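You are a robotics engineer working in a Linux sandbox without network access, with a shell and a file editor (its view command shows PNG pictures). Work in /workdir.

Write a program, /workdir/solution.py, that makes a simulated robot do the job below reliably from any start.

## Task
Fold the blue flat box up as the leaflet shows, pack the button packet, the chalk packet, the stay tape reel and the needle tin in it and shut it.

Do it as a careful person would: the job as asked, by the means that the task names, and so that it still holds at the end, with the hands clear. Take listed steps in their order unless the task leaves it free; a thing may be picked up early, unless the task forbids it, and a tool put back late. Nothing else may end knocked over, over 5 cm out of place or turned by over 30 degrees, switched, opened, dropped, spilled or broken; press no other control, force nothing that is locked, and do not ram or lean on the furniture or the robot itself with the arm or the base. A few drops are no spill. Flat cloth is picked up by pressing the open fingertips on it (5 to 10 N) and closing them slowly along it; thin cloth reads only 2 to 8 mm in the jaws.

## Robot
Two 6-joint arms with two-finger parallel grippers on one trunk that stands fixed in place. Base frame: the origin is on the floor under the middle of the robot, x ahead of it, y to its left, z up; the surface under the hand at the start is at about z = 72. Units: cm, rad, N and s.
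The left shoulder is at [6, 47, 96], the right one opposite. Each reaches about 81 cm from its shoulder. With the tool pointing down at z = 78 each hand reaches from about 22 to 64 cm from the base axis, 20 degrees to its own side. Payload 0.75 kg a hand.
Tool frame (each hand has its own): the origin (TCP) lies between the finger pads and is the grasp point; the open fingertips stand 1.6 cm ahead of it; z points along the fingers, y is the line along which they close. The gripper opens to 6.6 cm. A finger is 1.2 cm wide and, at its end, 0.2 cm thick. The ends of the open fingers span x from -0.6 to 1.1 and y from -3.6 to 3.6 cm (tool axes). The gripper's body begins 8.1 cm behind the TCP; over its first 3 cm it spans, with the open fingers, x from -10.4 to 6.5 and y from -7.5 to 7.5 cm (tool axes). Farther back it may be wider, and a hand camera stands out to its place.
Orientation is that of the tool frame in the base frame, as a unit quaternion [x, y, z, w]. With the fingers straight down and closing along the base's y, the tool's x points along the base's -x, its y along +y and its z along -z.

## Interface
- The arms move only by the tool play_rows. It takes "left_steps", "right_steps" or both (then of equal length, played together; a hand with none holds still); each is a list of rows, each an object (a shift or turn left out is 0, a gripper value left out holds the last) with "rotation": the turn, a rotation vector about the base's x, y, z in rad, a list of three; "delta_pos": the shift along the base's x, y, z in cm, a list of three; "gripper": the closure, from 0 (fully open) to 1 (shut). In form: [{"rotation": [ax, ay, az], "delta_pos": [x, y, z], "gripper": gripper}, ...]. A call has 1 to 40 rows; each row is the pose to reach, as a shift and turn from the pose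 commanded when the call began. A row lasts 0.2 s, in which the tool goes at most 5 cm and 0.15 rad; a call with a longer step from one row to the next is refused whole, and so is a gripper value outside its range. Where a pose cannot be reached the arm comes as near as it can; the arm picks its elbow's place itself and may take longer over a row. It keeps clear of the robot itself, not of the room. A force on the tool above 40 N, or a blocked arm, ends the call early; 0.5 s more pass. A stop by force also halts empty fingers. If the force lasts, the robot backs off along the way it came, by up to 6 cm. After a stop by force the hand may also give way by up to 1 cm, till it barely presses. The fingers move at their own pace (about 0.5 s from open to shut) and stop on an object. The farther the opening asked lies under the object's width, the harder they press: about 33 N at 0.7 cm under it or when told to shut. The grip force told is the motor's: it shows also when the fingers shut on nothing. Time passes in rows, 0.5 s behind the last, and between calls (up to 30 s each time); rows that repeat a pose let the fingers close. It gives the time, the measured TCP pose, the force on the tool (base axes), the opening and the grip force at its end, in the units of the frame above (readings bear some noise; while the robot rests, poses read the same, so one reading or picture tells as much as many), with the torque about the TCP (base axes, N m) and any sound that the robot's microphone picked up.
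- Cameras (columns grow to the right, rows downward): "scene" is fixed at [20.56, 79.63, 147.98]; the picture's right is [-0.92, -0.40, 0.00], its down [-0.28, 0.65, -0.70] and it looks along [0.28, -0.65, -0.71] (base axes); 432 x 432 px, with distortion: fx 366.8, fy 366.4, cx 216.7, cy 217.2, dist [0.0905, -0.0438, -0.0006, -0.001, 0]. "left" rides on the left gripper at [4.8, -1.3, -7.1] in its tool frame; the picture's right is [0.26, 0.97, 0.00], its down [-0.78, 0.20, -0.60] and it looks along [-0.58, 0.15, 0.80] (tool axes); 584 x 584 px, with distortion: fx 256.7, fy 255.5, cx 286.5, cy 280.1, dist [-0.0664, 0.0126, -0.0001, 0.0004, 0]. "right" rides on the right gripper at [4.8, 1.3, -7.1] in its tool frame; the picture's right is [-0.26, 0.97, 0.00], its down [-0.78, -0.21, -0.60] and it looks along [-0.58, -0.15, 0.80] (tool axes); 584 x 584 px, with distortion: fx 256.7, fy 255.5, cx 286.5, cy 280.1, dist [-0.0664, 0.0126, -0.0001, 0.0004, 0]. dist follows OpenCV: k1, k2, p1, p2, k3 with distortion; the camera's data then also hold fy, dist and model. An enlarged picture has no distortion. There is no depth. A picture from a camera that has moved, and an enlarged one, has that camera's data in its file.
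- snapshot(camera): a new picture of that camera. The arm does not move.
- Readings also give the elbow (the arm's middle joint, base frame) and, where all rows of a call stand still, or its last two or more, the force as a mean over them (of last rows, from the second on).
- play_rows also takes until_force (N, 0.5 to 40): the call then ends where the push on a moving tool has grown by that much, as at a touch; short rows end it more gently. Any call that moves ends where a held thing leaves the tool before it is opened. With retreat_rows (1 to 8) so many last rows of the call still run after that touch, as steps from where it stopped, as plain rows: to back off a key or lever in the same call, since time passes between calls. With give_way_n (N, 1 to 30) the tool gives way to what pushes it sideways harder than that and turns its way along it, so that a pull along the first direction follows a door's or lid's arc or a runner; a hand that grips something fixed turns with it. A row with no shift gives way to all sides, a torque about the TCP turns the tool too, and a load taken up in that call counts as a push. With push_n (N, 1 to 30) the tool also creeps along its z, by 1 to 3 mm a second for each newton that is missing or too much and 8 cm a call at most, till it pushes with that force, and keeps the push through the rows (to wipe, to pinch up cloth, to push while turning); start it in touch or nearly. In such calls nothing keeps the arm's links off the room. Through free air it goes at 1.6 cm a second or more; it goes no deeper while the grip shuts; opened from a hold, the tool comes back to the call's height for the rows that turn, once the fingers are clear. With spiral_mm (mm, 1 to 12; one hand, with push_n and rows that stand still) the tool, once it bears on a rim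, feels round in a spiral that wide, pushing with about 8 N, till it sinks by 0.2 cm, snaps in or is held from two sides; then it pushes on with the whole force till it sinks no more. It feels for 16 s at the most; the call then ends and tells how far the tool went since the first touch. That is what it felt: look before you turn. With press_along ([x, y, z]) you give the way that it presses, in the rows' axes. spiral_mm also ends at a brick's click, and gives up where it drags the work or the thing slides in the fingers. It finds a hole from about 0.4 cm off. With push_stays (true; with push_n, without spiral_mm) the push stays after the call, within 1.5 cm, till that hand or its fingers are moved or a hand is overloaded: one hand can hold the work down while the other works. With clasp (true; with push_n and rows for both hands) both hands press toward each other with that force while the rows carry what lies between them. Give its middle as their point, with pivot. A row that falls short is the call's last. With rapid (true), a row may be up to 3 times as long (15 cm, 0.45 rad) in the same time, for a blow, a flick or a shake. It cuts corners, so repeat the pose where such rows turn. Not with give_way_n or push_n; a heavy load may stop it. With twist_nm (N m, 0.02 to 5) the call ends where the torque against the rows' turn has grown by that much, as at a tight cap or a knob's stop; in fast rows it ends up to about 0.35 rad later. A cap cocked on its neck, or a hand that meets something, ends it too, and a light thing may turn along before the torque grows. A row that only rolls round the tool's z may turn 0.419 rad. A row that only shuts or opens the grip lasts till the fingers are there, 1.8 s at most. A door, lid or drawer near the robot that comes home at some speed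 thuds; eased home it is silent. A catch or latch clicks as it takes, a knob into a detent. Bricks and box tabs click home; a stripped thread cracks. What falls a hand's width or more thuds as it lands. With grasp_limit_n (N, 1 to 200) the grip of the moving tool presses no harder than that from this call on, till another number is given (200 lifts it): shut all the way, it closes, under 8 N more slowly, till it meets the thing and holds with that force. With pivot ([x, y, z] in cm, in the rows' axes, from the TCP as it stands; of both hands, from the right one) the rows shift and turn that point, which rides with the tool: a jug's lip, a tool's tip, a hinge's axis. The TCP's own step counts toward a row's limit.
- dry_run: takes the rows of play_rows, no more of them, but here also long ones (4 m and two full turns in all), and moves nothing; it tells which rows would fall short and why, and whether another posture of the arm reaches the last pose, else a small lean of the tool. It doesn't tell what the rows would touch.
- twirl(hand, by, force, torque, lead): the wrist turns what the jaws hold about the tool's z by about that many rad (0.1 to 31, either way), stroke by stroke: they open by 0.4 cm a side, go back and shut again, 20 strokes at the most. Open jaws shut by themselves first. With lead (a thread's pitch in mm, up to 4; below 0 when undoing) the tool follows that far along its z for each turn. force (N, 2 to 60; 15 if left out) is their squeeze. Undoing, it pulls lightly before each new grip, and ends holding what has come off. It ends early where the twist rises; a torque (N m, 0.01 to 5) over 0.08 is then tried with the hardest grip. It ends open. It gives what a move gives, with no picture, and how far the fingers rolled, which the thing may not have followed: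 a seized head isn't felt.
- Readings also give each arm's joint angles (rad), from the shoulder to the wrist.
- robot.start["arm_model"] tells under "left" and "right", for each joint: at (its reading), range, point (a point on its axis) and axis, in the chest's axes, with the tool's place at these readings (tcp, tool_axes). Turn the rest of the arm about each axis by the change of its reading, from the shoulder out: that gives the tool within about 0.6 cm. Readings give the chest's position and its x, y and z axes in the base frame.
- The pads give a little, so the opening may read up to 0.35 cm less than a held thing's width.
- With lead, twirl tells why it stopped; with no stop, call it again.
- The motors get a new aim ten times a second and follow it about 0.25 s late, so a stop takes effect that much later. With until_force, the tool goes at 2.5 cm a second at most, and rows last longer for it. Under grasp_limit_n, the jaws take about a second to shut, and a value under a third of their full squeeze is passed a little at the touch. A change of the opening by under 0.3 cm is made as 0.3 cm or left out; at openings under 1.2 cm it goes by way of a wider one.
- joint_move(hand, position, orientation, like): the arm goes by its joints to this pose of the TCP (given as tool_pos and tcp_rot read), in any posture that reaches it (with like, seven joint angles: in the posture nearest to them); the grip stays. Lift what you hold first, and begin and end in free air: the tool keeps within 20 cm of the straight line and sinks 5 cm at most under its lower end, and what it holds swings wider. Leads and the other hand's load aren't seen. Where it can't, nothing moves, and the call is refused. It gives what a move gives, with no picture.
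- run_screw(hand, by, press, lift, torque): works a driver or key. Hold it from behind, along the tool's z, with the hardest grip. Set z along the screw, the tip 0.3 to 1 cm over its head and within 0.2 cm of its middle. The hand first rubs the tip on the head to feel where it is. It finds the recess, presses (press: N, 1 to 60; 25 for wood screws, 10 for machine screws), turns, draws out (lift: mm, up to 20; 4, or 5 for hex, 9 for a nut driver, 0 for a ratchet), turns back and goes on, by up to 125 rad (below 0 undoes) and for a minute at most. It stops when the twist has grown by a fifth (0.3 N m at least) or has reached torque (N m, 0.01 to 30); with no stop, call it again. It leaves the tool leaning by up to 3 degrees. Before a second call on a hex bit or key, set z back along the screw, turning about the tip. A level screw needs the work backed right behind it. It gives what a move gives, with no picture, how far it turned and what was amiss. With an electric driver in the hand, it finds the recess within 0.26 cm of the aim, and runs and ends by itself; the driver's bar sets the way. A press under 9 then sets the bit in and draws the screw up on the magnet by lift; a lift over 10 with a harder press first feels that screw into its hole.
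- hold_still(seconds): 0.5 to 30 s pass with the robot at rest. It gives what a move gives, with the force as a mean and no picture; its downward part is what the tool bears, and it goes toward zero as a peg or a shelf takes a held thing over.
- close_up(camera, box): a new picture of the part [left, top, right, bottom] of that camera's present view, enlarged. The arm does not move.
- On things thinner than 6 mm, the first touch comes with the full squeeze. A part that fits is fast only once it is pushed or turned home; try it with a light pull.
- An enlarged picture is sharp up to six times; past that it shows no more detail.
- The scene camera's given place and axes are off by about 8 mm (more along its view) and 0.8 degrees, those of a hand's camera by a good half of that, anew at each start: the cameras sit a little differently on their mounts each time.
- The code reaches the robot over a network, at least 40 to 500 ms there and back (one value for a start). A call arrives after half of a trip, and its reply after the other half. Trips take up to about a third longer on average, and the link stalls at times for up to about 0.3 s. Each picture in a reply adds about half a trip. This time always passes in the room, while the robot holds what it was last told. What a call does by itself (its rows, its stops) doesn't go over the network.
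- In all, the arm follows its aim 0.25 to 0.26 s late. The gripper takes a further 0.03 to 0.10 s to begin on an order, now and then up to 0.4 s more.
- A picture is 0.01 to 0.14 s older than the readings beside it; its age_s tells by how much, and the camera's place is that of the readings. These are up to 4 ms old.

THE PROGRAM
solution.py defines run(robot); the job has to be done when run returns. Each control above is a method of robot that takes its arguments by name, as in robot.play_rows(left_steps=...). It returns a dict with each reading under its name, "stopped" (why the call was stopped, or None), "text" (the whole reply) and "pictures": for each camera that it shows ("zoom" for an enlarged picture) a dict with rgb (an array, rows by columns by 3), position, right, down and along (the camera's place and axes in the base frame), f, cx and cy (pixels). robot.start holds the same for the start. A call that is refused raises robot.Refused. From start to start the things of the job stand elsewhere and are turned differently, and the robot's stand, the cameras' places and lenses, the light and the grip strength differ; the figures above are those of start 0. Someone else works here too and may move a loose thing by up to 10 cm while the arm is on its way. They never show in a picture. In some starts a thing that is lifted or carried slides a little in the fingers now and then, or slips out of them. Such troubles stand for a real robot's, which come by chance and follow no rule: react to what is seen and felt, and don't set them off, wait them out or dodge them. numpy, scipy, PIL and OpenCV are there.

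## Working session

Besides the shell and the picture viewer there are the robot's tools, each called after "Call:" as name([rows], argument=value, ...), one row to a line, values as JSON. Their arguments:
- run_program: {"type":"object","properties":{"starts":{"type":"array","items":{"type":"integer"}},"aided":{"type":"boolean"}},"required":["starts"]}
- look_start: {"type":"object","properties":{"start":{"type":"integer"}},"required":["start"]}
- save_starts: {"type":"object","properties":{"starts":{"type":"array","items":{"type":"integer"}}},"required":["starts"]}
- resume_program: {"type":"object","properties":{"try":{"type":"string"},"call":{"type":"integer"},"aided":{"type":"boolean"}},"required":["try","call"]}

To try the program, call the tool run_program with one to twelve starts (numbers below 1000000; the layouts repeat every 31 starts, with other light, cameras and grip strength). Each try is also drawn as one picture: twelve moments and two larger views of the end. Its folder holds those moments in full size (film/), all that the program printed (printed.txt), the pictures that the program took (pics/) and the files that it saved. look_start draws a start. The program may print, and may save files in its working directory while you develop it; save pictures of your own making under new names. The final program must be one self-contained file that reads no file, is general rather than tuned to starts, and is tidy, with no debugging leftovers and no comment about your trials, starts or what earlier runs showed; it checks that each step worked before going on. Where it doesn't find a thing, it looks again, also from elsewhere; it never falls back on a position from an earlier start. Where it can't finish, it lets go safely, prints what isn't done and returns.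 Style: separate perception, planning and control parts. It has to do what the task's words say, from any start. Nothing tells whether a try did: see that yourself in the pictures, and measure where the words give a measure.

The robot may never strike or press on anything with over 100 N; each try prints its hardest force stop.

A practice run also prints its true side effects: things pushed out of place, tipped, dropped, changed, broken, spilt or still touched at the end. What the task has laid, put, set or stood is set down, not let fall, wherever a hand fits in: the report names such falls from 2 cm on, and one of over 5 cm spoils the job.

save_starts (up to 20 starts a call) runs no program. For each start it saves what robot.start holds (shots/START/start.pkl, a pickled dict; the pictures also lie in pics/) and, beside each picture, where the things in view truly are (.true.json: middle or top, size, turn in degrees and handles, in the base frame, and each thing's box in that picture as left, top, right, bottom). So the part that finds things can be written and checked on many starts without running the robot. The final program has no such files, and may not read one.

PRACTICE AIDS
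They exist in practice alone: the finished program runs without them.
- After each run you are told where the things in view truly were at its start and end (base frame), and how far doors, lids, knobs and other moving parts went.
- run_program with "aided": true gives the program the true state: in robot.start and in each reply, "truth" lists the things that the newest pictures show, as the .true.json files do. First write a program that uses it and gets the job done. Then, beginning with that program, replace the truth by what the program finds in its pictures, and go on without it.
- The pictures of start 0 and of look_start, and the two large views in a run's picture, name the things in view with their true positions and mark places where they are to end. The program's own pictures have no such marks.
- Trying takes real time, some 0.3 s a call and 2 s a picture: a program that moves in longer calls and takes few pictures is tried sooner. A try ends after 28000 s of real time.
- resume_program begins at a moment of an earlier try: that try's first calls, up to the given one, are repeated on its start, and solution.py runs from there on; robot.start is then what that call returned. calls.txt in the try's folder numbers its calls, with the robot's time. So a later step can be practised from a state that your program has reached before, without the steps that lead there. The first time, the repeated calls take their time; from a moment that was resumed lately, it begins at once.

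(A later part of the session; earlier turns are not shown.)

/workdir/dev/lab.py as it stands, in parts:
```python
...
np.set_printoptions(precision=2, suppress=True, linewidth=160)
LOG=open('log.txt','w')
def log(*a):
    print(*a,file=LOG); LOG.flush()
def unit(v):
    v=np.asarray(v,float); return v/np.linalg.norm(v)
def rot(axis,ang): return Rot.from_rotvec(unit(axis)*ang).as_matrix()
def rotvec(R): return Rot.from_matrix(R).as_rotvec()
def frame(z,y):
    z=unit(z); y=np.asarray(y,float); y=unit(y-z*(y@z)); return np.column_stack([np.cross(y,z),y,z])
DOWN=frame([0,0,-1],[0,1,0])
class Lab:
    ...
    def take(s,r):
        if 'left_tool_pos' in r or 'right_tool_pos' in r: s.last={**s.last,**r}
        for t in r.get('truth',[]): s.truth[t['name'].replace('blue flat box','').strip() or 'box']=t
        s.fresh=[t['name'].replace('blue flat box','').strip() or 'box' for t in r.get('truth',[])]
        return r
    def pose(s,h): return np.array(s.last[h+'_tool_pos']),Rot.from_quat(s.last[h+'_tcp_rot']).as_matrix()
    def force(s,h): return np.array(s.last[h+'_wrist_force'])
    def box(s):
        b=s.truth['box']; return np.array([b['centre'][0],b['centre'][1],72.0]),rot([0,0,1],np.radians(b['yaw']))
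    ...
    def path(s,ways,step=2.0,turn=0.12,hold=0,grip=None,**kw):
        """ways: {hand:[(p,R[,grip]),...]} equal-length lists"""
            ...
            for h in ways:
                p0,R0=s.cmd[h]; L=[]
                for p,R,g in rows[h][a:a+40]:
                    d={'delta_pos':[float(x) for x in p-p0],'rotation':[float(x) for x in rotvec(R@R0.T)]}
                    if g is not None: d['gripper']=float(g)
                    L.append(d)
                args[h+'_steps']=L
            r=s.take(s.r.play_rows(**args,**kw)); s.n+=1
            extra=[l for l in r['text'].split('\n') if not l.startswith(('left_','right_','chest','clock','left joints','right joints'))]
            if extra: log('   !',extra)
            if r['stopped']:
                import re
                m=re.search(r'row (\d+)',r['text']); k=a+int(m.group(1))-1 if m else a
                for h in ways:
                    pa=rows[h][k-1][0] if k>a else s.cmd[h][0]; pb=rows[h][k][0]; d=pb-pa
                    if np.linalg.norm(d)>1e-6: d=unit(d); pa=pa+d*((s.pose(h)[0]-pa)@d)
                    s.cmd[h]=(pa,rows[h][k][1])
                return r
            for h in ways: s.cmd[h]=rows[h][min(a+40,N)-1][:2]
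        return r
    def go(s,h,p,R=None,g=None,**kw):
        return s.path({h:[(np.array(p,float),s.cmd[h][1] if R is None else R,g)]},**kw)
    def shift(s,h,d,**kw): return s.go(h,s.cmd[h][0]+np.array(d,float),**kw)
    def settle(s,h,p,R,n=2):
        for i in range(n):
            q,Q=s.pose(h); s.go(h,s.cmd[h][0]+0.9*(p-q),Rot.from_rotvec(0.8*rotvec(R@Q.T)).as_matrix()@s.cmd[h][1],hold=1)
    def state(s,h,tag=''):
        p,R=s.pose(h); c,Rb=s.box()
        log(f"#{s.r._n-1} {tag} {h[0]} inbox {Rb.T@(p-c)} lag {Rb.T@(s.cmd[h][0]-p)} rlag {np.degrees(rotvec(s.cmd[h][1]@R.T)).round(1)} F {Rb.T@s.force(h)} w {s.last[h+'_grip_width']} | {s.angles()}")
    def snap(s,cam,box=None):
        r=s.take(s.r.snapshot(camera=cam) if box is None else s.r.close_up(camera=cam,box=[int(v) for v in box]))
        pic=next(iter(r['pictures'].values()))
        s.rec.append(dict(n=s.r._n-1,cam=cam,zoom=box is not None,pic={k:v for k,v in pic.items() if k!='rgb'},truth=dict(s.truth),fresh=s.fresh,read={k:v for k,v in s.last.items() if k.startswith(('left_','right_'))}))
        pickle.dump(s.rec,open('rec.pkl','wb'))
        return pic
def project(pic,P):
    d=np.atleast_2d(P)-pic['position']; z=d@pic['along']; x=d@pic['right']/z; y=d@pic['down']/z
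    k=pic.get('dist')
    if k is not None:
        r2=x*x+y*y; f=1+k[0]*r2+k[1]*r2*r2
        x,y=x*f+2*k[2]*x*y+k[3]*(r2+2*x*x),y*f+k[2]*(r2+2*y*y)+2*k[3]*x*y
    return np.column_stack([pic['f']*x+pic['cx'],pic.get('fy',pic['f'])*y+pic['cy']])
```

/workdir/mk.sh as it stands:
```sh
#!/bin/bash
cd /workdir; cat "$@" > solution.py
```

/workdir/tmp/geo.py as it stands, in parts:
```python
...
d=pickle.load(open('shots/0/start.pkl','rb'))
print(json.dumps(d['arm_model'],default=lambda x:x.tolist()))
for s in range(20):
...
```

View /workdir/tmp/s.png

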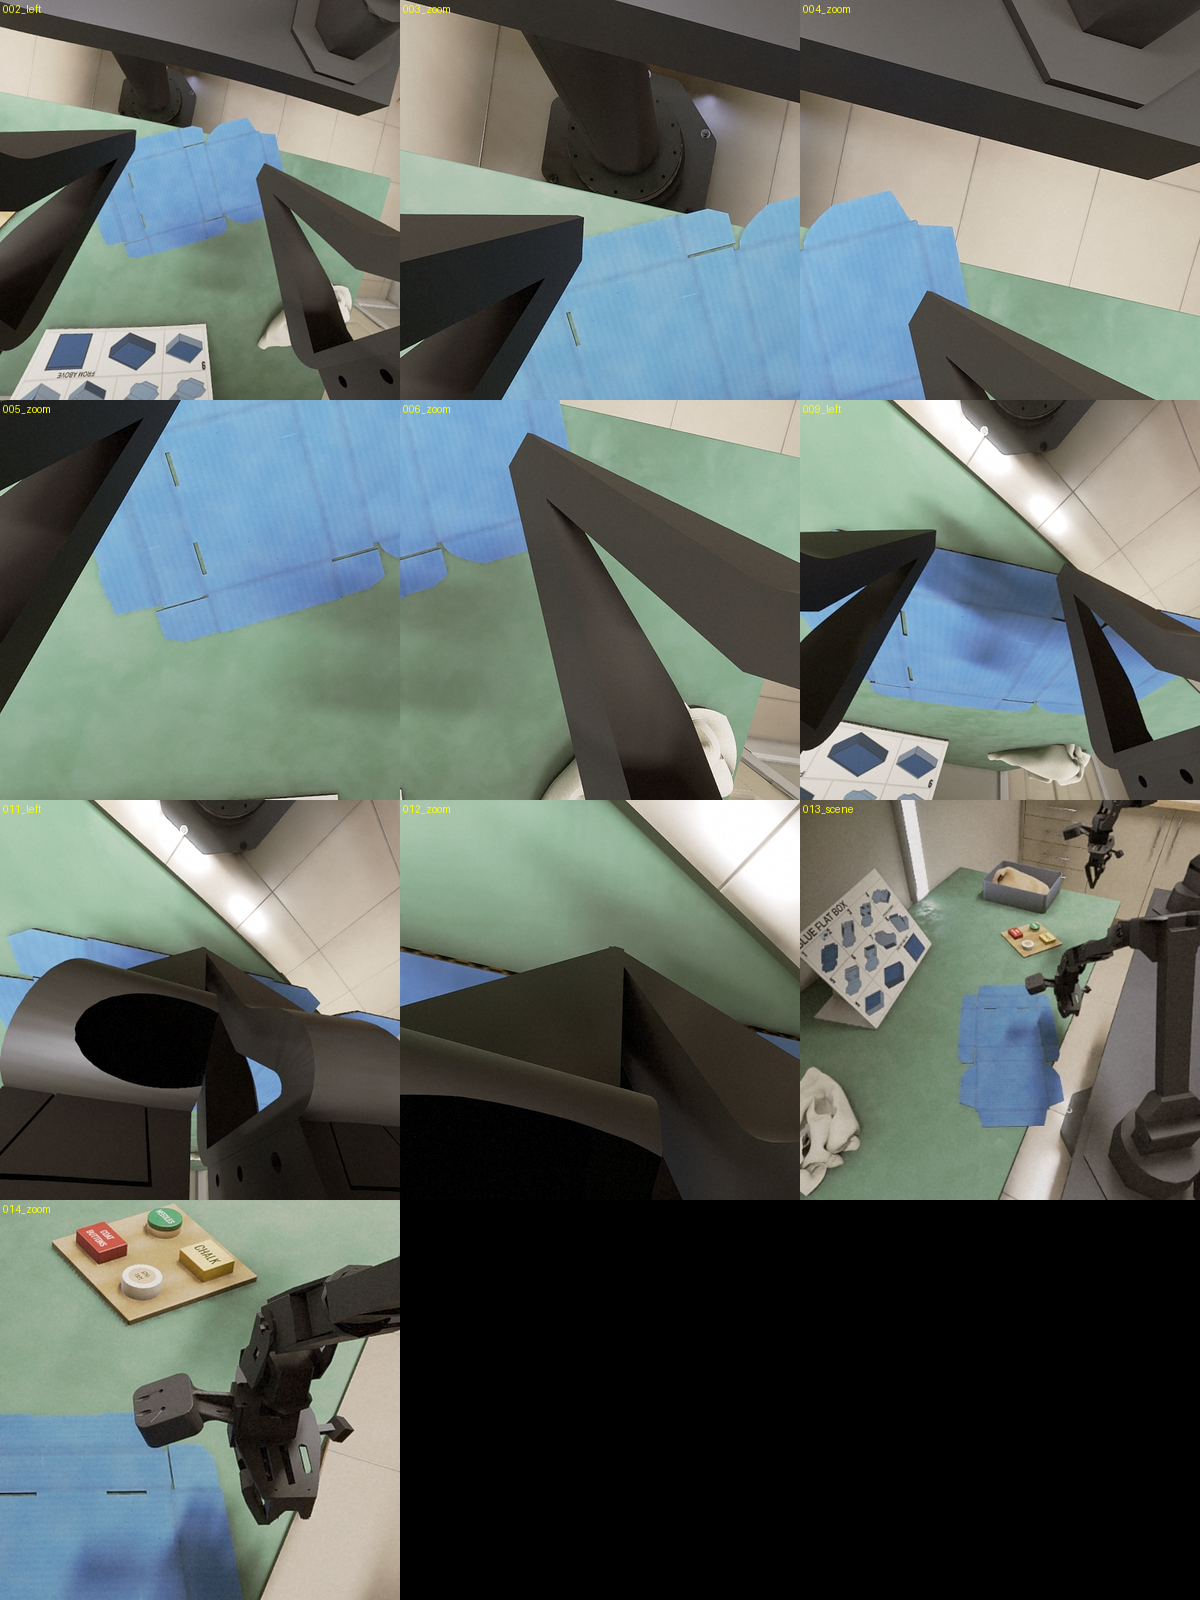

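```bash
cd /workdir; cat > dev/e2.py <<'EOF'
def rectify(pic,c,Rb,x0,x1,y0,y1,k,z=0.28):
    xs=np.arange(x0,x1,1/k)+.5/k; ys=np.arange(y0,y1,1/k)+.5/k
    X,Y=np.meshgrid(xs,ys[::-1]); P=c+np.column_stack([X.ravel(),Y.ravel(),np.full(X.size,z)])@Rb.T
    uv=project(pic,P).astype('f4').reshape(*X.shape,2)
    return cv2.remap(pic['rgb'],uv[...,0],uv[...,1],cv2.INTER_CUBIC)
def run(robot):
    L=Lab(robot); c,Rb=L.box()
    B=lambda *v: c+Rb@np.array(v,float)
    L.path({'left':[(np.array([25,75,110.]),DOWN)],'right':[(np.array([30,-35,105.]),DOWN)]},step=4)
    pic=L.snap('scene')
    out=np.zeros((52*24,32*24,3),'u1')
    for y0,y1 in((-20,-2),(-2,15),(15,32)):
        for x0,x1 in((-16,0),(0,16)):
            uv=project(pic,[B(x,y,0) for x in(x0,x1) for y in(y0,y1)]); a=uv.min(0)-3; b=uv.max(0)+3
            z=L.snap('scene',np.clip([*a,*b],0,431))
            out[(32-y1)*24:(32-y0)*24,(x0+16)*24:(x1+16)*24]=rectify(z,c,Rb,x0,x1,y0,y1,24)
    cv2.imwrite('rect.png',out[...,::-1])
EOF
./mk.sh dev/lab.py dev/e2.py
```

```text
(no output)
```

Call:
run_program(starts=[12], aided=true)

```text
start 12: the program ran to its end; ended at 4 s after 8 calls; force stops 0; side effects: none; picture: runs/005_start12/film.png
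truly, at the start (base frame, cm): blue flat box middle [27.1, 32.9, 72.1], turned -71.0 degrees; button packet middle [26.9, 8.6, 73.6], turned -101.0 degrees; blue flat box inside top [27.3, 32.9, 72.3], turned -71.0 degrees; chalk packet middle [33.7, -1.4, 73.6], turned -101.0 degrees; stay tape reel middle [25.3, 0.2, 73.6], turned -101.0 degrees; needle tin middle [35.3, 7.0, 73.6], turned -101.0 degrees; trimmings board middle [30.3, 3.6, 72.4], turned -101.0 degrees; blue flat box left side middle [23.3, 43.7, 72.1], turned to 0.0 degrees (shut 90.0, open 0.0); blue flat box left back ear middle [32.4, 46.9, 72.1], turned to 0.0 degrees (shut 90.0, open 0.0); blue flat box back wall middle [36.3, 36.1, 72.1], turned to -0.0 degrees (shut 90.0, open 0.0); blue flat box left front ear middle [13.9, 40.4, 72.1], turned to -0.0 degrees (shut 90.0, open 0.0); blue flat box front wall middle [17.9, 29.6, 72.1], turned to -0.0 degrees (shut 90.0, open 0.0); blue flat box wall top middle [15.4, 28.7, 72.1], turned to -0.0 degrees (shut 90.0, open 0.0); blue flat box right front ear middle [21.5, 18.7, 72.1], turned to -0.0 degrees (shut 90.0, open 0.0); blue flat box left lid wing middle [41.8, 49.2, 72.1], turned to 0.0 degrees (shut 90.0, open 0.0); blue flat box lid middle [45.1, 39.2, 72.1], turned to -0.0 degrees (shut 90.0, open 0.0)
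truly, at the end (base frame, cm): blue flat box middle [27.1, 32.9, 72.1], turned -71.0 degrees; button packet middle [26.9, 8.6, 73.6], turned -101.0 degrees; blue flat box inside top [27.3, 32.9, 72.3], turned -71.0 degrees; chalk packet middle [33.7, -1.4, 73.6], turned -101.0 degrees; stay tape reel middle [25.3, 0.2, 73.6], turned -101.0 degrees; needle tin middle [35.3, 7.0, 73.6], turned -101.0 degrees; work basket middle [54.5, -33.0, 76.5], turned 0.0 degrees; beige shorts middle [56.6, -32.3, 75.7], its own corners (two of the hem, then the upper outer ends) [[57.6, -27.8, 72.5], [44.6, -28.7, 72.5], [44.8, -39.1, 73.0], [59.6, -41.7, 72.6]], the middle of its top edge [49.0, -34.4, 72.5], 18% lying open
truly, parts that move: blue flat box left side turns from 90 (shut) to 0 (open) degrees: 0 at the start, 0 to 0 on the way, 0 at the end; blue flat box left back ear turns from 90 (shut) to 0 (open) degrees: 0 at the start, 0 to 0 on the way, 0 at the end; blue flat box back wall turns from 90 (shut) to 0 (open) degrees: -0 at the start, -0 to -0 on the way, -0 at the end; blue flat box left front ear turns from 90 (shut) to 0 (open) degrees: -0 at the start, -0 to -0 on the way, -0 at the end; blue flat box front wall turns from 90 (shut) to 0 (open) degrees: -0 at the start, -0 to -0 on the way, -0 at the end; blue flat box wall top turns from 90 (shut) to 0 (open) degrees: -0 at the start, -0 to -0 on the way, -0 at the end; blue flat box right front ear turns from 90 (shut) to 0 (open) degrees: -0 at the start, -0 to -0 on the way, -0 at the end; blue flat box left lid wing turns from 90 (shut) to 0 (open) degrees: 0 at the start, 0 to 0 on the way, 0 at the end
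```

```bash
cd /workdir; cat > tmp/grid.py <<'EOF'
import cv2,numpy as np
im=cv2.imread('runs/005_start12/rect.png')
for x in range(-16,17,2):
    cv2.line(im,((x+16)*24,0),((x+16)*24,12),(0,255,255),1); cv2.putText(im,str(x),((x+16)*24-6,26),0,.4,(0,255,255))
for y in range(-20,33,2):
    cv2.line(im,(0,(32-y)*24),(12,(32-y)*24),(0,255,255),1); cv2.putText(im,str(y),(14,(32-y)*24+4),0,.4,(0,255,255))
cv2.imwrite('tmp/s.png',im)
EOF
python3 tmp/grid.py
```

```text
(no output)
```

View /workdir/tmp/s.png

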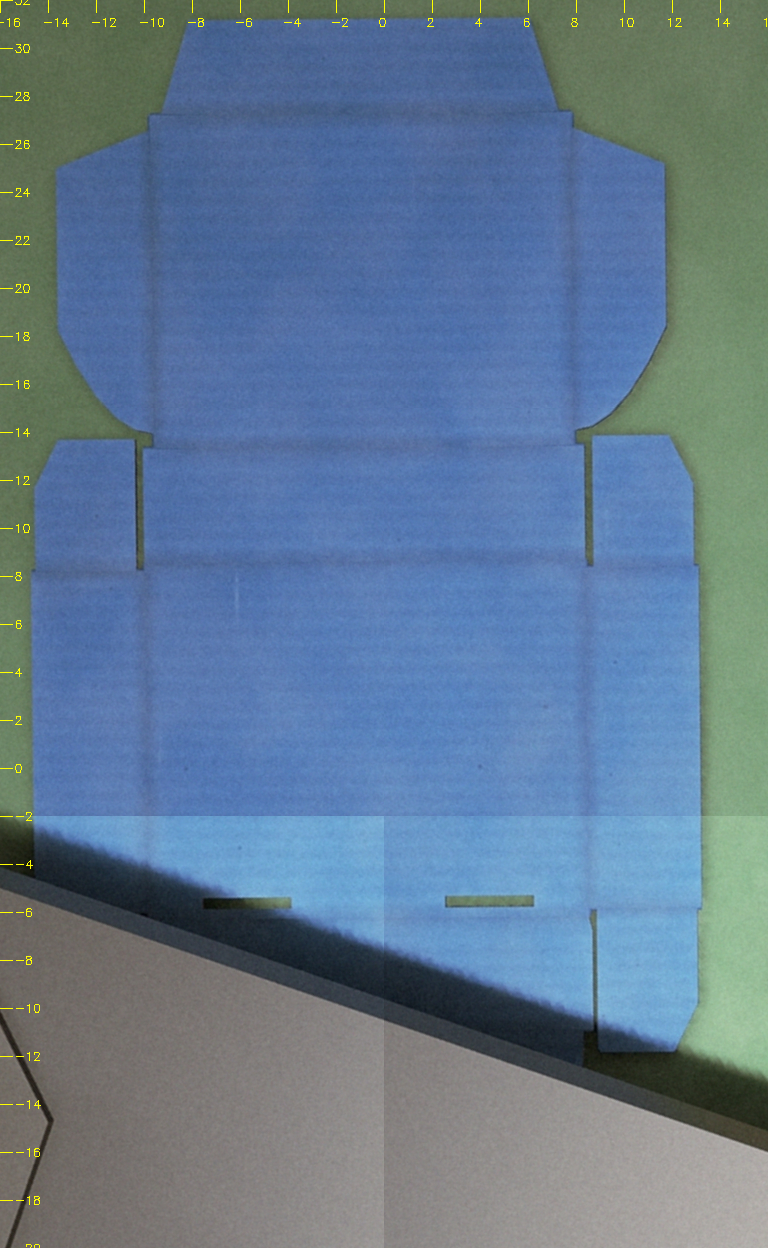

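```bash
cd /workdir
cat > dev/kin.py <<'EOF'
class Kin:
    def __init__(s,m,chest=(0,0,96)):
        s.q0=np.array(m['at']); s.lo,s.hi=np.array(m['range']).T; s.pt=np.array(m['point'])+chest; s.ax=np.array(m['axis'],float)
        s.p0=np.array(m['tcp'])+chest; s.R0=Rot.from_matrix(np.array(m['tool_axes']).T).as_matrix(); s.J=[0,1,3,4,5,6]
    def fk(s,q):
        R=np.eye(3); t=np.zeros(3); pts=[]; axs=[]
        for j in s.J:
            pts.append(R@s.pt[j]+t); axs.append(R@unit(s.ax[j]))
            Q=rot(s.ax[j],q[j]-s.q0[j]); t=t+R@(s.pt[j]-Q@s.pt[j]); R=R@Q
        return R@s.p0+t,R@s.R0,np.array(pts),np.array(axs)
    def ik(s,p,R,q,n=40):
        q=np.array(q,float)
        for i in range(n):
            P,Q,pts,axs=s.fk(q); e=np.r_[p-P,20*rotvec(R@Q.T)]
            if np.linalg.norm(e)<.01: break
            J=np.vstack([np.cross(axs,P-pts).T,20*axs.T]); d=np.linalg.solve(J.T@J+.3*np.eye(6),J.T@e)
            q[s.J]+=d*min(1,.4/np.abs(d).max()); q=np.clip(q,s.lo,s.hi)
        return q,np.linalg.norm(e)
EOF
cat > tmp/t.py <<'EOF'
exec(open('dev/lab.py').read().replace("'log.txt'","'/dev/null'")); exec(open('dev/kin.py').read())
d=pickle.load(open('shots/1/start.pkl','rb')); K={h:Kin(d['arm_model'][h]) for h in('left','right')}
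print(K['left'].fk([0.684, 0.639, 0.0, 1.791, 0.002, 0.724, 0.677])[:2])
for t in (30,45,60):
  z=np.array([0,-np.sin(np.radians(t)),-np.cos(np.radians(t))])
  for y in ([0,0,1],[0,0,-1],[1,0,0],[-1,0,0]):
    R=frame(z,y); print(t,y,R[:,0],*K['left'].ik(np.array([29,27,76]),R,K['left'].q0))
z=np.array([0,.5,-.86])
for y in ([1,0,0],[-1,0,0]):
    R=frame(z,y); print(R[:,0],*K['right'].ik(np.array([29,9,74]),R,K['right'].q0))
EOF
python3 tmp/t.py
```

```text
(array([38.55, 20.43, 73.83]), array([[-1.  ,  0.  , -0.01],
       [ 0.  ,  1.  ,  0.01],
       [ 0.01,  0.01, -1.  ]]))
30 [0, 0, 1] [1. 0. 0.] [ 0.41  0.36  0.    2.48  1.42  0.48 -3.05] 20.449884501532683
30 [0, 0, -1] [-1.  0. -0.] [ 0.41  0.36  0.    2.48  1.42  0.48 -0.94] 0.0010698568679980522
30 [1, 0, 0] [ 0.    0.87 -0.5 ] [ 0.41  0.36  0.    2.48  1.43  0.48 -2.51] 4.7076732943860635e-05
30 [-1, 0, 0] [ 0.   -0.87  0.5 ] [0.41 0.36 0.   2.48 1.43 0.48 0.63] 0.000276683191302528
45 [0, 0, 1] [1. 0. 0.] [0.25 0.48 0.   2.51 1.67 0.76 1.78] 0.0011567567407158549
45 [0, 0, -1] [-1.  0. -0.] [ 0.25  0.48  0.    2.51  1.67  0.76 -1.36] 0.0028118443094517836
45 [1, 0, 0] [ 0.    0.71 -0.71] [ 0.25  0.48  0.    2.51  1.67  0.76 -2.93] 4.910623338005137e-05
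45 [-1, 0, 0] [ 0.   -0.71  0.71] [0.25 0.48 0.   2.51 1.67 0.76 0.21] 0.0007355530412945548
60 [0, 0, 1] [1. 0. 0.] [0.12 0.66 0.   2.48 1.69 1.05 1.57] 5.7353071364003484e-05
60 [0, 0, -1] [-1.  0. -0.] [ 0.12  0.66  0.    2.48  1.69  1.05 -1.57] 0.0010817627392348153
60 [1, 0, 0] [ 0.    0.5  -0.87] [ 0.12  0.66  0.    2.48  1.69  1.05 -3.05] 1.7371460866763873
60 [-1, 0, 0] [ 0.   -0.5   0.87] [ 0.12  0.66  0.    2.48  1.69  1.05 -0.  ] 0.0016122392543816686
[-0.    0.86  0.5 ] [1.11 0.92 0.   1.3  0.5  0.49 2.29] 6.145517351775226e-05
[-0.   -0.86 -0.5 ] [ 1.11  0.92  0.    1.3   0.49  0.49 -0.85] 0.00013866939970227097
```

```bash
cd /workdir; cat > dev/e3.py <<'EOF'
def run(robot):
    L=Lab(robot); c,Rb=L.box()
    B=lambda *v: c+Rb@np.array(v,float)
    V=lambda *v: Rb@np.array(v,float)
    s=np.sin; co=np.cos; rad=np.radians
    Rr=frame(V(-s(rad(25)),0,-co(rad(25))),V(0,-1,0))
    Rl=frame(V(s(rad(45)),0,-co(rad(45))),[0,0,-1])
    tipl=np.array([.25,3.4,1.6])
    tl=lambda *v: B(*v)-Rl@tipl
    L.path({'left':[(tl(-15.5,1,12),Rl),(tl(-15.5,1,2),Rl)],'right':[(B(5,1,14),Rr),(B(5,1,4),Rr)]},hold=1,step=3)
    L.state('left'); L.state('right')
    L.go('right',B(5,1,0.3),hold=2,step=1); L.state('right')
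    L.snap('left')
    for z in (1,.5,0,-.5,-1):
        L.go('left',tl(-15.5,1,z),hold=1); L.state('left')
    L.snap('left'); L.snap('scene',[190,150,400,360])
    for x in (-14.5,-14,-13.5,-13,-12.5,-12):
        L.go('left',tl(x,1,-.8),hold=1); L.state('left')
    L.snap('left')
    for x,z in ((-12.3,0),(-12.3,.5),(-12.3,1),(-12,1.5),(-11.5,2),(-10.5,2.5),(-9,3),(-7.5,2.8)):
        L.go('left',tl(x,1,z),hold=1); L.state('left')
    L.snap('left'); L.snap('scene',[190,150,400,360])
    L.go('left',tl(-17,1,4),hold=1); L.state('left')
    L.snap('left'); L.state('left')
EOF
./mk.sh dev/lab.py dev/kin.py dev/e3.py
```

```text
(no output)
```

Call:
run_program(starts=[1], aided=true)

```text
start 1: the program ran to its end; ended at 31 s after 29 calls; force stops 2, the hardest at 49 N; side effects: none; picture: runs/006_start1/film.png
truly, at the start (base frame, cm): blue flat box middle [29.0, 11.5, 72.1], turned -90.0 degrees; button packet middle [34.9, -15.9, 73.6], turned -68.0 degrees; blue flat box inside top [29.2, 11.5, 72.3], turned -90.0 degrees; chalk packet middle [46.1, -20.7, 73.6], turned -68.0 degrees; stay tape reel middle [38.1, -23.9, 73.6], turned -68.0 degrees; needle tin middle [42.9, -12.7, 73.6], turned -68.0 degrees; blue flat box back wall middle [38.8, 11.6, 72.1], turned to -0.0 degrees (shut 90.0, open 0.0); blue flat box right back ear middle [38.7, 0.1, 72.1], turned to 0.0 degrees (shut 90.0, open 0.0); blue flat box right side middle [29.0, 0.0, 72.1], turned to 0.0 degrees (shut 90.0, open 0.0); blue flat box lid middle [48.0, 11.6, 72.1], turned to -0.0 degrees (shut 90.0, open 0.0); blue flat box left back ear middle [38.7, 23.1, 72.1], turned to 0.0 degrees (shut 90.0, open 0.0); blue flat box left side middle [28.9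, 23.1, 72.1], turned to 0.0 degrees (shut 90.0, open 0.0); blue flat box front wall middle [19.2, 11.5, 72.1], turned to -0.0 degrees (shut 90.0, open 0.0); blue flat box right lid wing middle [48.3, 1.1, 72.1], turned to 0.0 degrees (shut 90.0, open 0.0); blue flat box right front ear middle [19.0, 0.0, 72.1], turned to -0.0 degrees (shut 90.0, open 0.0); blue flat box wall top middle [16.5, 11.5, 72.1], turned to -0.0 degrees (shut 90.0, open 0.0)
truly, at the end (base frame, cm): blue flat box middle [29.4, 12.3, 72.2], turned -90.0 degrees; button packet middle [34.9, -15.9, 73.6], turned -68.0 degrees; blue flat box inside top [29.5, 12.3, 72.3], turned -90.0 degrees; chalk packet middle [46.1, -20.7, 73.6], turned -68.0 degrees; stay tape reel middle [38.1, -23.9, 73.6], turned -68.0 degrees; needle tin middle [42.9, -12.7, 73.6], turned -68.0 degrees; blue flat box right side middle [29.5, 0.8, 72.2], turned to 0.0 degrees (shut 90.0, open 0.0); blue flat box left side middle [29.3, 23.8, 72.2], turned to 0.0 degrees (shut 90.0, open 0.0); blue flat box back wall middle [39.1, 12.4, 72.1], turned to -0.0 degrees (shut 90.0, open 0.0); blue flat box right back ear middle [39.2, 0.9, 72.2], turned to 0.0 degrees (shut 90.0, open 0.0); blue flat box front wall middle [19.6, 12.2, 72.2], turned to 0.0 degrees (shut 90.0, open 0.0); blue flat box right front ear middle [19.5, 0.7, 72.2], turned to 0.0 degrees (shut 90.0, open 0.0); blue flat box left back ear middle [39.0, 23.9, 72.2], turned to 0.0 degrees (shut 90.0, open 0.0); blue flat box left front ear middle [19.3, 23.7, 72.2], turned to 0.0 degrees (shut 90.0, open 0.0); blue flat box wall top middle [16.9, 12.2, 72.2], turned to -0.0 degrees (shut 90.0, open 0.0); blue flat box inner wall middle [14.3, 12.2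, 72.2], turned to -0.0 degrees (shut 90.0, open 0.0)
truly, parts that move: blue flat box back wall turns from 90 (shut) to 0 (open) degrees: -0 at the start, -0 to -0 on the way, -0 at the end; blue flat box right back ear turns from 90 (shut) to 0 (open) degrees: 0 at the start, 0 to 0 on the way, 0 at the end; blue flat box right side turns from 90 (shut) to 0 (open) degrees: 0 at the start, 0 to 0 on the way, 0 at the end; blue flat box lid turns from 90 (shut) to 0 (open) degrees: -0 at the start, -0 to -0 on the way, 0 at the end; blue flat box left back ear turns from 90 (shut) to 0 (open) degrees: 0 at the start, 0 to 0 on the way, 0 at the end; blue flat box left side turns from 90 (shut) to 0 (open) degrees: 0 at the start, 0 to 0 on the way, 0 at the end; blue flat box front wall turns from 90 (shut) to 0 (open) degrees: -0 at the start, -0 to -0 on the way, 0 at the end; blue flat box right lid wing turns from 90 (shut) to 0 (open) degrees: 0 at the start, 0 to 0 on the way, 0 at the end
```

```bash
cd /workdir; ./sheet.py -s 380 -c 4 -g 0.8
```

```text
#1  l inbox [-14.07   0.87   6.39] lag [-0.16  0.38 -0.85] rlag [ 0.7 -0.3 -0.5] F [-0.6 -2.2  2.9] w 6.59 | box [29.0, 11.5, 72.1] y-90.0 t0 
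#1  r inbox [5.51 1.14 3.95] lag [-0.51 -0.14  0.05] rlag [ 0.3 -1.5  0.3] F [ 1.4 -0.7  2.1] w 6.59 | box [29.0, 11.5, 72.1] y-90.0 t0 
#2  r inbox [5.71 1.08 1.68] lag [-0.01 -0.38 -1.38] rlag [-1.1 -0.7  0. ] F [ 8.3 -4.7 15.4] w 6.55 | box [29.3, 12.2, 72.1] y-90.0 t0 
#4  l inbox [-13.46   0.53   5.38] lag [-0.07  0.42 -0.84] rlag [ 0.6 -0.2 -0.5] F [ 0.2 -1.4  4. ] w 6.59 | box [29.3, 12.2, 72.1] y-90.0 t0 
#5  l inbox [-13.49   0.55   4.77] lag [-0.04  0.4  -0.73] rlag [ 0.5 -0.2 -0.5] F [-0.4 -2.3  2.9] w 6.59 | box [29.3, 12.2, 72.1] y-90.0 t0 
#6  l inbox [-13.4    0.63   4.34] lag [-0.03  0.32 -0.8 ] rlag [ 0.5 -0.3 -0.6] F [ 0.1 -2.1  3.6] w 6.59 | box [29.3, 12.3, 72.1] y-90.0 t0 
#7  l inbox [-13.39   0.54   3.89] lag [-0.04  0.41 -0.85] rlag [ 0.5 -0.2 -0.5] F [ 0.3 -2.4  3.4] w 6.59 | box [29.3, 12.3, 72.1] y-90.0 t0 
#8  l inbox [-13.49   0.49   3.77] lag [ 0.06  0.36 -1.23] rlag [ 1.2 -0.3 -0.6] F [-9.1 -5.9 22.3] w 6.47 | box [29.4, 12.3, 72.1] y-90.0 t0 
   ! ['stops so far: 1, the hardest at 44 N', 'stopped in row 2 (left hand): the force on the tool passed its limit at 44 N (the readings are from after the stop); the commanded pose is now the measured one']
#11  l inbox [-13.46   0.51   3.8 ] lag [ 1.03  0.34 -1.06] rlag [ 1.1 -0.6 -1.4] F [-2.5  0.1  5.2] w 6.55 | box [29.4, 12.3, 72.1] y-90.0 t0 
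   ! ['stops so far: 1, the hardest at 44 N']
#12  l inbox [-13.46   0.54   3.8 ] lag [ 1.53  0.31 -1.06] rlag [ 1.1 -0.7 -1.8] F [-8.  -4.5 10.9] w 6.55 | box [29.4, 12.3, 72.1] y-90.0 t0 
   ! ['stops so far: 1, the hardest at 44 N']
#13  l inbox [-13.45   0.59   3.8 ] lag [ 2.02  0.26 -1.06] rlag [ 0.7 -1.1 -2.3] F [-16.2  -7.5  21. ] w 6.55 | box [29.4, 12.3, 72.1] y-90.0 t0 
   ! ['stops so far: 1, the hardest at 44 N']
#14  l inbox [-13.43   0.61   3.79] lag [ 2.5   0.24 -1.05] rlag [ 0.5 -1.3 -2.6] F [-24.2 -10.2  26.4] w 6.55 | box [29.4, 12.3, 72.2] y-90.0 t0 
   ! ['stops so far: 2, the hardest at 49 N', 'stopped in row 2 (left hand): the force on the tool passed its limit at 49 N (the readings are from after the stop); the commanded pose is now the measured one']
#15  l inbox [-13.42   0.62   3.81] lag [ 2.99  0.23 -1.07] rlag [ 0.4 -1.4 -2.9] F [-0.5  0.7  0.1] w 6.59 | box [29.4, 12.3, 72.1] y-90.0 t0 
   ! ['stops so far: 2, the hardest at 49 N']
#16  l inbox [-13.41   0.63   3.81] lag [ 3.48  0.22 -1.07] rlag [ 0.4 -1.6 -3.2] F [-7.8 -2.7  7.4] w 6.59 | box [29.4, 12.3, 72.1] y-90.0 t0 
   ! ['stops so far: 2, the hardest at 49 N']
#18  l inbox [-13.2    0.58   4.36] lag [ 2.97  0.27 -0.82] rlag [ 0.5 -1.5 -2.7] F [ 0.8  1.4 -5. ] w 6.59 | box [29.4, 12.3, 72.1] y-90.0 t0 
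   ! ['stops so far: 2, the hardest at 49 N']
#19  l inbox [-13.18   0.62   4.8 ] lag [ 2.95  0.23 -0.76] rlag [ 0.5 -1.5 -2.6] F [ 0.   2.8 -3.5] w 6.59 | box [29.4, 12.3, 72.2] y-90.0 t0 
   ! ['stops so far: 2, the hardest at 49 N']
#20  l inbox [-13.16   0.68   5.3 ] lag [ 2.93  0.17 -0.76] rlag [ 0.4 -1.5 -2.6] F [ 1.   2.3 -3.7] w 6.59 | box [29.4, 12.3, 72.2] y-90.0 t0 
   ! ['stops so far: 2, the hardest at 49 N']
#21  l inbox [-13.06   0.72   5.82] lag [ 3.13  0.13 -0.78] rlag [ 0.4 -1.4 -2.9] F [ 0.6  1.8 -4. ] w 6.59 | box [29.4, 12.3, 72.2] y-90.0 t0 
   ! ['stops so far: 2, the hardest at 49 N']
#22  l inbox [-12.59   0.58   6.29] lag [ 3.16  0.27 -0.75] rlag [ 0.3 -1.7 -2.9] F [-0.5  0.3 -4.1] w 6.59 | box [29.4, 12.3, 72.2] y-90.0 t0 
   ! ['stops so far: 2, the hardest at 49 N']
#23  l inbox [-11.72   0.31   6.65] lag [ 3.29  0.54 -0.61] rlag [ 0.2 -2.2 -2.8] F [-0.9 -0.1 -2.6] w 6.59 | box [29.4, 12.3, 72.2] y-90.0 t0 
   ! ['stops so far: 2, the hardest at 49 N']
#24  l inbox [-10.33   0.36   7.  ] lag [ 3.4   0.49 -0.46] rlag [ 0.1 -2.1 -2.7] F [-0.4 -0.7 -3.5] w 6.59 | box [29.4, 12.3, 72.2] y-90.0 t0 
   ! ['stops so far: 2, the hardest at 49 N']
#25  l inbox [-8.78  0.54  7.31] lag [ 3.35  0.31 -0.97] rlag [ 0.3 -1.4 -2.7] F [-1.5 -1.6  0.5] w 6.59 | box [29.4, 12.3, 72.2] y-90.0 t0 
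   ! ['stops so far: 2, the hardest at 49 N']
#28  l inbox [-17.81   0.6    8.32] lag [ 2.88  0.25 -0.78] rlag [ 0.4 -1.9 -2.8] F [ 0.6  1.9 -2.8] w 6.59 | box [29.4, 12.3, 72.2] y-90.0 t0 
#29  l inbox [-17.81   0.6    8.32] lag [ 2.88  0.25 -0.78] rlag [ 0.4 -1.9 -2.8] F [ 0.6  1.9 -2.8] w 6.59 | box [29.4, 12.3, 72.2] y-90.0 t0 

/workdir/runs/006_start1 7
```

View /workdir/tmp/s.png

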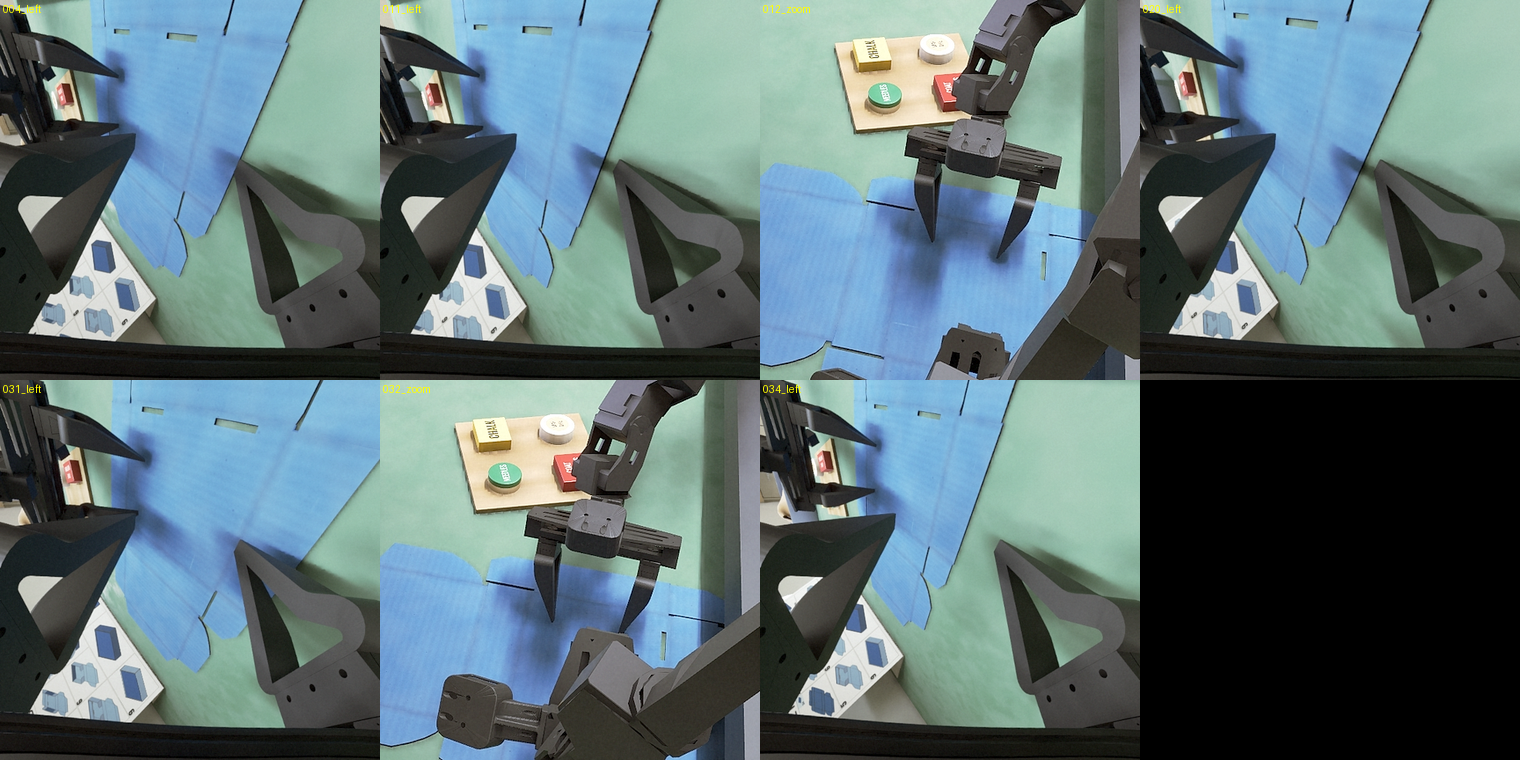

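```bash
cd /workdir; python3 - <<'EOF'
s=open('dev/lab.py').read()
a=s.index("                import re"); b=s.index("                return r\n")
s=s[:a]+"                for h in ways: s.cmd[h]=s.pose(h)\n"+s[b:]
s=s.replace("'left joints','right joints'))]","'left joints','right joints','stops so far'))]\n            extra=[e[:110] for e in extra]")
a=s.index("    def settle"); b=s.index("    def state")
s=s[:a]+'''    def anchor(s,h): s.cmd[h]=s.pose(h)
    def settle(s,h,p,R,n=2):
        for i in range(n):
            s.anchor(h)
            if i and np.linalg.norm(p-s.pose(h)[0])<.08: break
            s.go(h,p,R,hold=1,step=3)
        s.anchor(h)
    def touch(s,h,d,f=4,step=.3):
        s.anchor(h); return s.shift(h,d,step=step,until_force=f)
'''+s[b:]
s=s.replace("def state(s,h,tag=''):\n        p,R=s.pose(h); c,Rb=s.box()","def state(s,h,tag='',tip=(0,0,0)):\n        p,R=s.pose(h); c,Rb=s.box()")
s=s.replace("inbox {Rb.T@(p-c)} lag {Rb.T@(s.cmd[h][0]-p)} rlag {np.degrees(rotvec(s.cmd[h][1]@R.T)).round(1)} F {Rb.T@s.force(h)}","at {Rb.T@(p+R@np.array(tip)-c)} lag {Rb.T@(s.cmd[h][0]-p)} F {(Rb.T@s.force(h)).round(0)}")
open('dev/lab.py','w').write(s)
EOF
cat > dev/e3.py <<'EOF'
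def run(robot):
    L=Lab(robot); c,Rb=L.box()
    B=lambda *v: c+Rb@np.array(v,float)
    V=lambda *v: Rb@np.array(v,float)
    s=np.sin; co=np.cos; rad=np.radians
    Rr=frame(V(-s(rad(25)),0,-co(rad(25))),V(0,-1,0))
    Rl=frame(V(s(rad(45)),0,-co(rad(45))),[0,0,-1])
    tipl=np.array([.25,3.4,1.6])
    tl=lambda *v: B(*v)-Rl@tipl
    st=lambda t='':L.state('left',t,tipl)
    L.path({'left':[(tl(-15,1,12),Rl),(tl(-15,1,2),Rl)],'right':[(B(6,1,14),Rr),(B(6,1,3),Rr)]},hold=1,step=3)
    L.settle('left',tl(-15,1,1),Rl); L.settle('right',B(6,1,3),Rr)
    L.touch('right',[0,0,-3],5); L.state('right')
    L.shift('right',[0,0,-.4],hold=2); L.state('right')
    L.touch('left',[0,0,-2],4); st()
    L.shift('left',[0,0,.1],hold=2); st()
    L.snap('left')
    for i in range(7):
        L.shift('left',V(.3,0,0),hold=1); st()
    L.snap('left')
    for d in ((0,.3),(0,.3),(0,.4),(.2,.5),(.4,.5),(1,.5),(1.5,.3),(1.5,0)):
        L.shift('left',V(d[0],0,d[1]),hold=1); st()
    L.snap('left'); L.snap('scene',[190,150,400,360])
    L.shift('left',V(-7,0,1),hold=1); st()
    L.snap('left'); st()
EOF
./mk.sh dev/lab.py dev/kin.py dev/e3.py
```

```text
(no output)
```

Call:
run_program(starts=[1], aided=true)

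```text
start 1: the program ran to its end; ended at 35 s after 30 calls; force stops 0; side effects: none; picture: runs/007_start1/film.png
truly, at the start (base frame, cm): blue flat box middle [29.0, 11.5, 72.1], turned -90.0 degrees; button packet middle [34.9, -15.9, 73.6], turned -68.0 degrees; blue flat box inside top [29.2, 11.5, 72.3], turned -90.0 degrees; chalk packet middle [46.1, -20.7, 73.6], turned -68.0 degrees; stay tape reel middle [38.1, -23.9, 73.6], turned -68.0 degrees; needle tin middle [42.9, -12.7, 73.6], turned -68.0 degrees; blue flat box back wall middle [38.8, 11.6, 72.1], turned to -0.0 degrees (shut 90.0, open 0.0); blue flat box right back ear middle [38.7, 0.1, 72.1], turned to 0.0 degrees (shut 90.0, open 0.0); blue flat box right side middle [29.0, 0.0, 72.1], turned to 0.0 degrees (shut 90.0, open 0.0); blue flat box lid middle [48.0, 11.6, 72.1], turned to -0.0 degrees (shut 90.0, open 0.0); blue flat box left back ear middle [38.7, 23.1, 72.1], turned to 0.0 degrees (shut 90.0, open 0.0); blue flat box left side middle [28.9, 23.1, 72.1], turned to 0.0 degrees (shut 90.0, open 0.0); blue flat box front wall middle [19.2, 11.5, 72.1], turned to -0.0 degrees (shut 90.0, open 0.0); blue flat box right lid wing middle [48.3, 1.1, 72.1], turned to 0.0 degrees (shut 90.0, open 0.0); blue flat box right front ear middle [19.0, 0.0, 72.1], turned to -0.0 degrees (shut 90.0, open 0.0); blue flat box wall top middle [16.5, 11.5, 72.1], turned to -0.0 degrees (shut 90.0, open 0.0)
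truly, at the end (base frame, cm): blue flat box middle [29.1, 11.1, 72.2], turned -90.0 degrees; button packet middle [34.9, -15.9, 73.6], turned -68.0 degrees; blue flat box inside top [29.3, 11.1, 72.3], turned -90.0 degrees; chalk packet middle [46.1, -20.7, 73.6], turned -68.0 degrees; stay tape reel middle [38.1, -23.9, 73.6], turned -68.0 degrees; needle tin middle [42.9, -12.7, 73.6], turned -68.0 degrees; blue flat box right side middle [29.2, -0.4, 72.2], turned to 0.0 degrees (shut 90.0, open 0.0); blue flat box left side middle [29.1, 22.6, 72.2], turned to -0.0 degrees (shut 90.0, open 0.0); blue flat box back wall middle [38.9, 11.1, 72.2], turned to -0.0 degrees (shut 90.0, open 0.0); blue flat box right back ear middle [38.9, -0.4, 72.2], turned to 0.0 degrees (shut 90.0, open 0.0); blue flat box left back ear middle [38.8, 22.6, 72.2], turned to 0.0 degrees (shut 90.0, open 0.0); blue flat box front wall middle [19.3, 11.0, 72.2], turned to 0.0 degrees (shut 90.0, open 0.0); blue flat box right front ear middle [19.2, -0.5, 72.2], turned to 0.0 degrees (shut 90.0, open 0.0); blue flat box left front ear middle [19.1, 22.5, 72.2], turned to 0.0 degrees (shut 90.0, open 0.0); blue flat box wall top middle [16.6, 11.0, 72.2], turned to -0.0 degrees (shut 90.0, open 0.0); blue flat box inner wall middle [14.0, 11.0, 72.2], turned to -0.0 degrees (shut 90.0, open 0.0)
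truly, parts that move: blue flat box back wall turns from 90 (shut) to 0 (open) degrees: -0 at the start, -0 to -0 on the way, -0 at the end; blue flat box right back ear turns from 90 (shut) to 0 (open) degrees: 0 at the start, 0 to 0 on the way, 0 at the end; blue flat box right side turns from 90 (shut) to 0 (open) degrees: 0 at the start, 0 to 0 on the way, 0 at the end; blue flat box lid turns from 90 (shut) to 0 (open) degrees: -0 at the start, -0 to -0 on the way, 0 at the end; blue flat box left back ear turns from 90 (shut) to 0 (open) degrees: 0 at the start, 0 to 0 on the way, 0 at the end; blue flat box left side turns from 90 (shut) to 0 (open) degrees: 0 at the start, 0 to 0 on the way, -0 at the end; blue flat box front wall turns from 90 (shut) to 0 (open) degrees: -0 at the start, -0 to -0 on the way, 0 at the end; blue flat box right lid wing turns from 90 (shut) to 0 (open) degrees: 0 at the start, 0 to 0 on the way, 0 at the end
```

```bash
cd /workdir; ./sheet.py -s 380 -c 5 -g 0.8
```

```text
   ! ['stopped in row 7 (right hand): the force on the tool changed by as much as was asked; the commanded pose now l']
#6  r at [6.18 0.91 1.66] lag [0. 0. 0.] F [-1. -1.  0.] w 6.59 | box [29.0, 11.6, 72.1] y-90.0 t0 
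#7  r at [6.2  0.88 1.69] lag [-0.02  0.03 -0.43] F [ 3. -2.  2.] w 6.59 | box [29.0, 11.6, 72.1] y-90.0 t0 
   ! ['stopped in row 5 (left hand): the force on the tool changed by as much as was asked; the commanded pose now li']
#8  l at [-15.06   1.02   0.26] lag [0. 0. 0.] F [-2. -1.  4.] w 6.55 | box [29.0, 11.6, 72.1] y-90.0 t0 
#9  l at [-15.05   1.01   0.28] lag [-0.01  0.    0.09] F [-1. -1.  0.] w 6.55 | box [29.0, 11.6, 72.1] y-90.0 t0 
#11  l at [-15.05   1.02   0.28] lag [ 0.29 -0.01  0.09] F [-6. -3.  4.] w 6.55 | box [29.0, 11.6, 72.2] y-90.0 t0 
#12  l at [-15.04   1.02   0.27] lag [ 0.57 -0.03  0.1 ] F [-11.  -4.   9.] w 6.55 | box [29.0, 11.6, 72.2] y-90.0 t0 
#13  l at [-15.05   1.01   0.28] lag [ 0.87 -0.04  0.1 ] F [-14.  -6.  13.] w 6.55 | box [29.0, 11.6, 72.2] y-90.0 t0 
#14  l at [-15.04   1.02   0.27] lag [ 1.15 -0.06  0.11] F [-19.  -8.  18.] w 6.55 | box [29.0, 11.6, 72.2] y-90.0 t0 
#15  l at [-13.64   1.02   0.45] lag [-0.02 -0.01 -0.08] F [-1. -2.  4.] w 6.59 | box [29.0, 11.5, 72.2] y-90.0 t0 
#16  l at [-13.61   1.17   0.49] lag [ 0.15 -0.15 -0.13] F [-2. -2.  3.] w 6.59 | box [29.0, 11.4, 72.2] y-90.0 t0 
#17  l at [-13.57   1.12   0.53] lag [ 0.12 -0.18 -0.17] F [-2. -2.  3.] w 6.59 | box [29.1, 11.1, 72.2] y-90.0 t0 
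#19  l at [-13.58   1.05   0.5 ] lag [ 0.11 -0.13  0.17] F [-1. -1. -1.] w 6.59 | box [29.1, 11.1, 72.2] y-90.0 t0 
#20  l at [-13.58   1.06   0.68] lag [ 0.11 -0.15  0.29] F [-1.  2. -4.] w 6.59 | box [29.1, 11.1, 72.2] y-90.0 t0 
#21  l at [-13.54   1.09   1.02] lag [ 0.07 -0.17  0.35] F [ 0.  1. -5.] w 6.59 | box [29.1, 11.1, 72.2] y-90.0 t0 
#22  l at [-13.39   1.15   1.54] lag [ 0.12 -0.24  0.33] F [ 0.  1. -3.] w 6.59 | box [29.1, 11.1, 72.2] y-90.0 t0 
#23  l at [-13.04   1.02   1.98] lag [ 0.16 -0.11  0.39] F [ 0.  1. -4.] w 6.59 | box [29.1, 11.1, 72.2] y-90.0 t0 
#24  l at [-12.17   0.69   2.36] lag [0.28 0.21 0.52] F [-1.  0. -4.] w 6.59 | box [29.1, 11.1, 72.2] y-90.0 t0 
#25  l at [-10.77   0.77   2.7 ] lag [0.38 0.12 0.48] F [-1.  0. -2.] w 6.59 | box [29.1, 11.1, 72.2] y-90.0 t0 
#26  l at [-9.16  0.96  3.01] lag [ 0.28 -0.03  0.16] F [-2. -2.  1.] w 6.59 | box [29.1, 11.1, 72.2] y-90.0 t0 
#29  l at [-15.68   0.97   3.98] lag [-0.2  -0.07  0.19] F [ 2.  3. -3.] w 6.59 | box [29.1, 11.1, 72.2] y-90.0 t0 
#30  l at [-15.68   0.97   3.98] lag [-0.2  -0.07  0.19] F [ 2.  3. -3.] w 6.59 | box [29.1, 11.1, 72.2] y-90.0 t0 

/workdir/runs/007_start1 5
```

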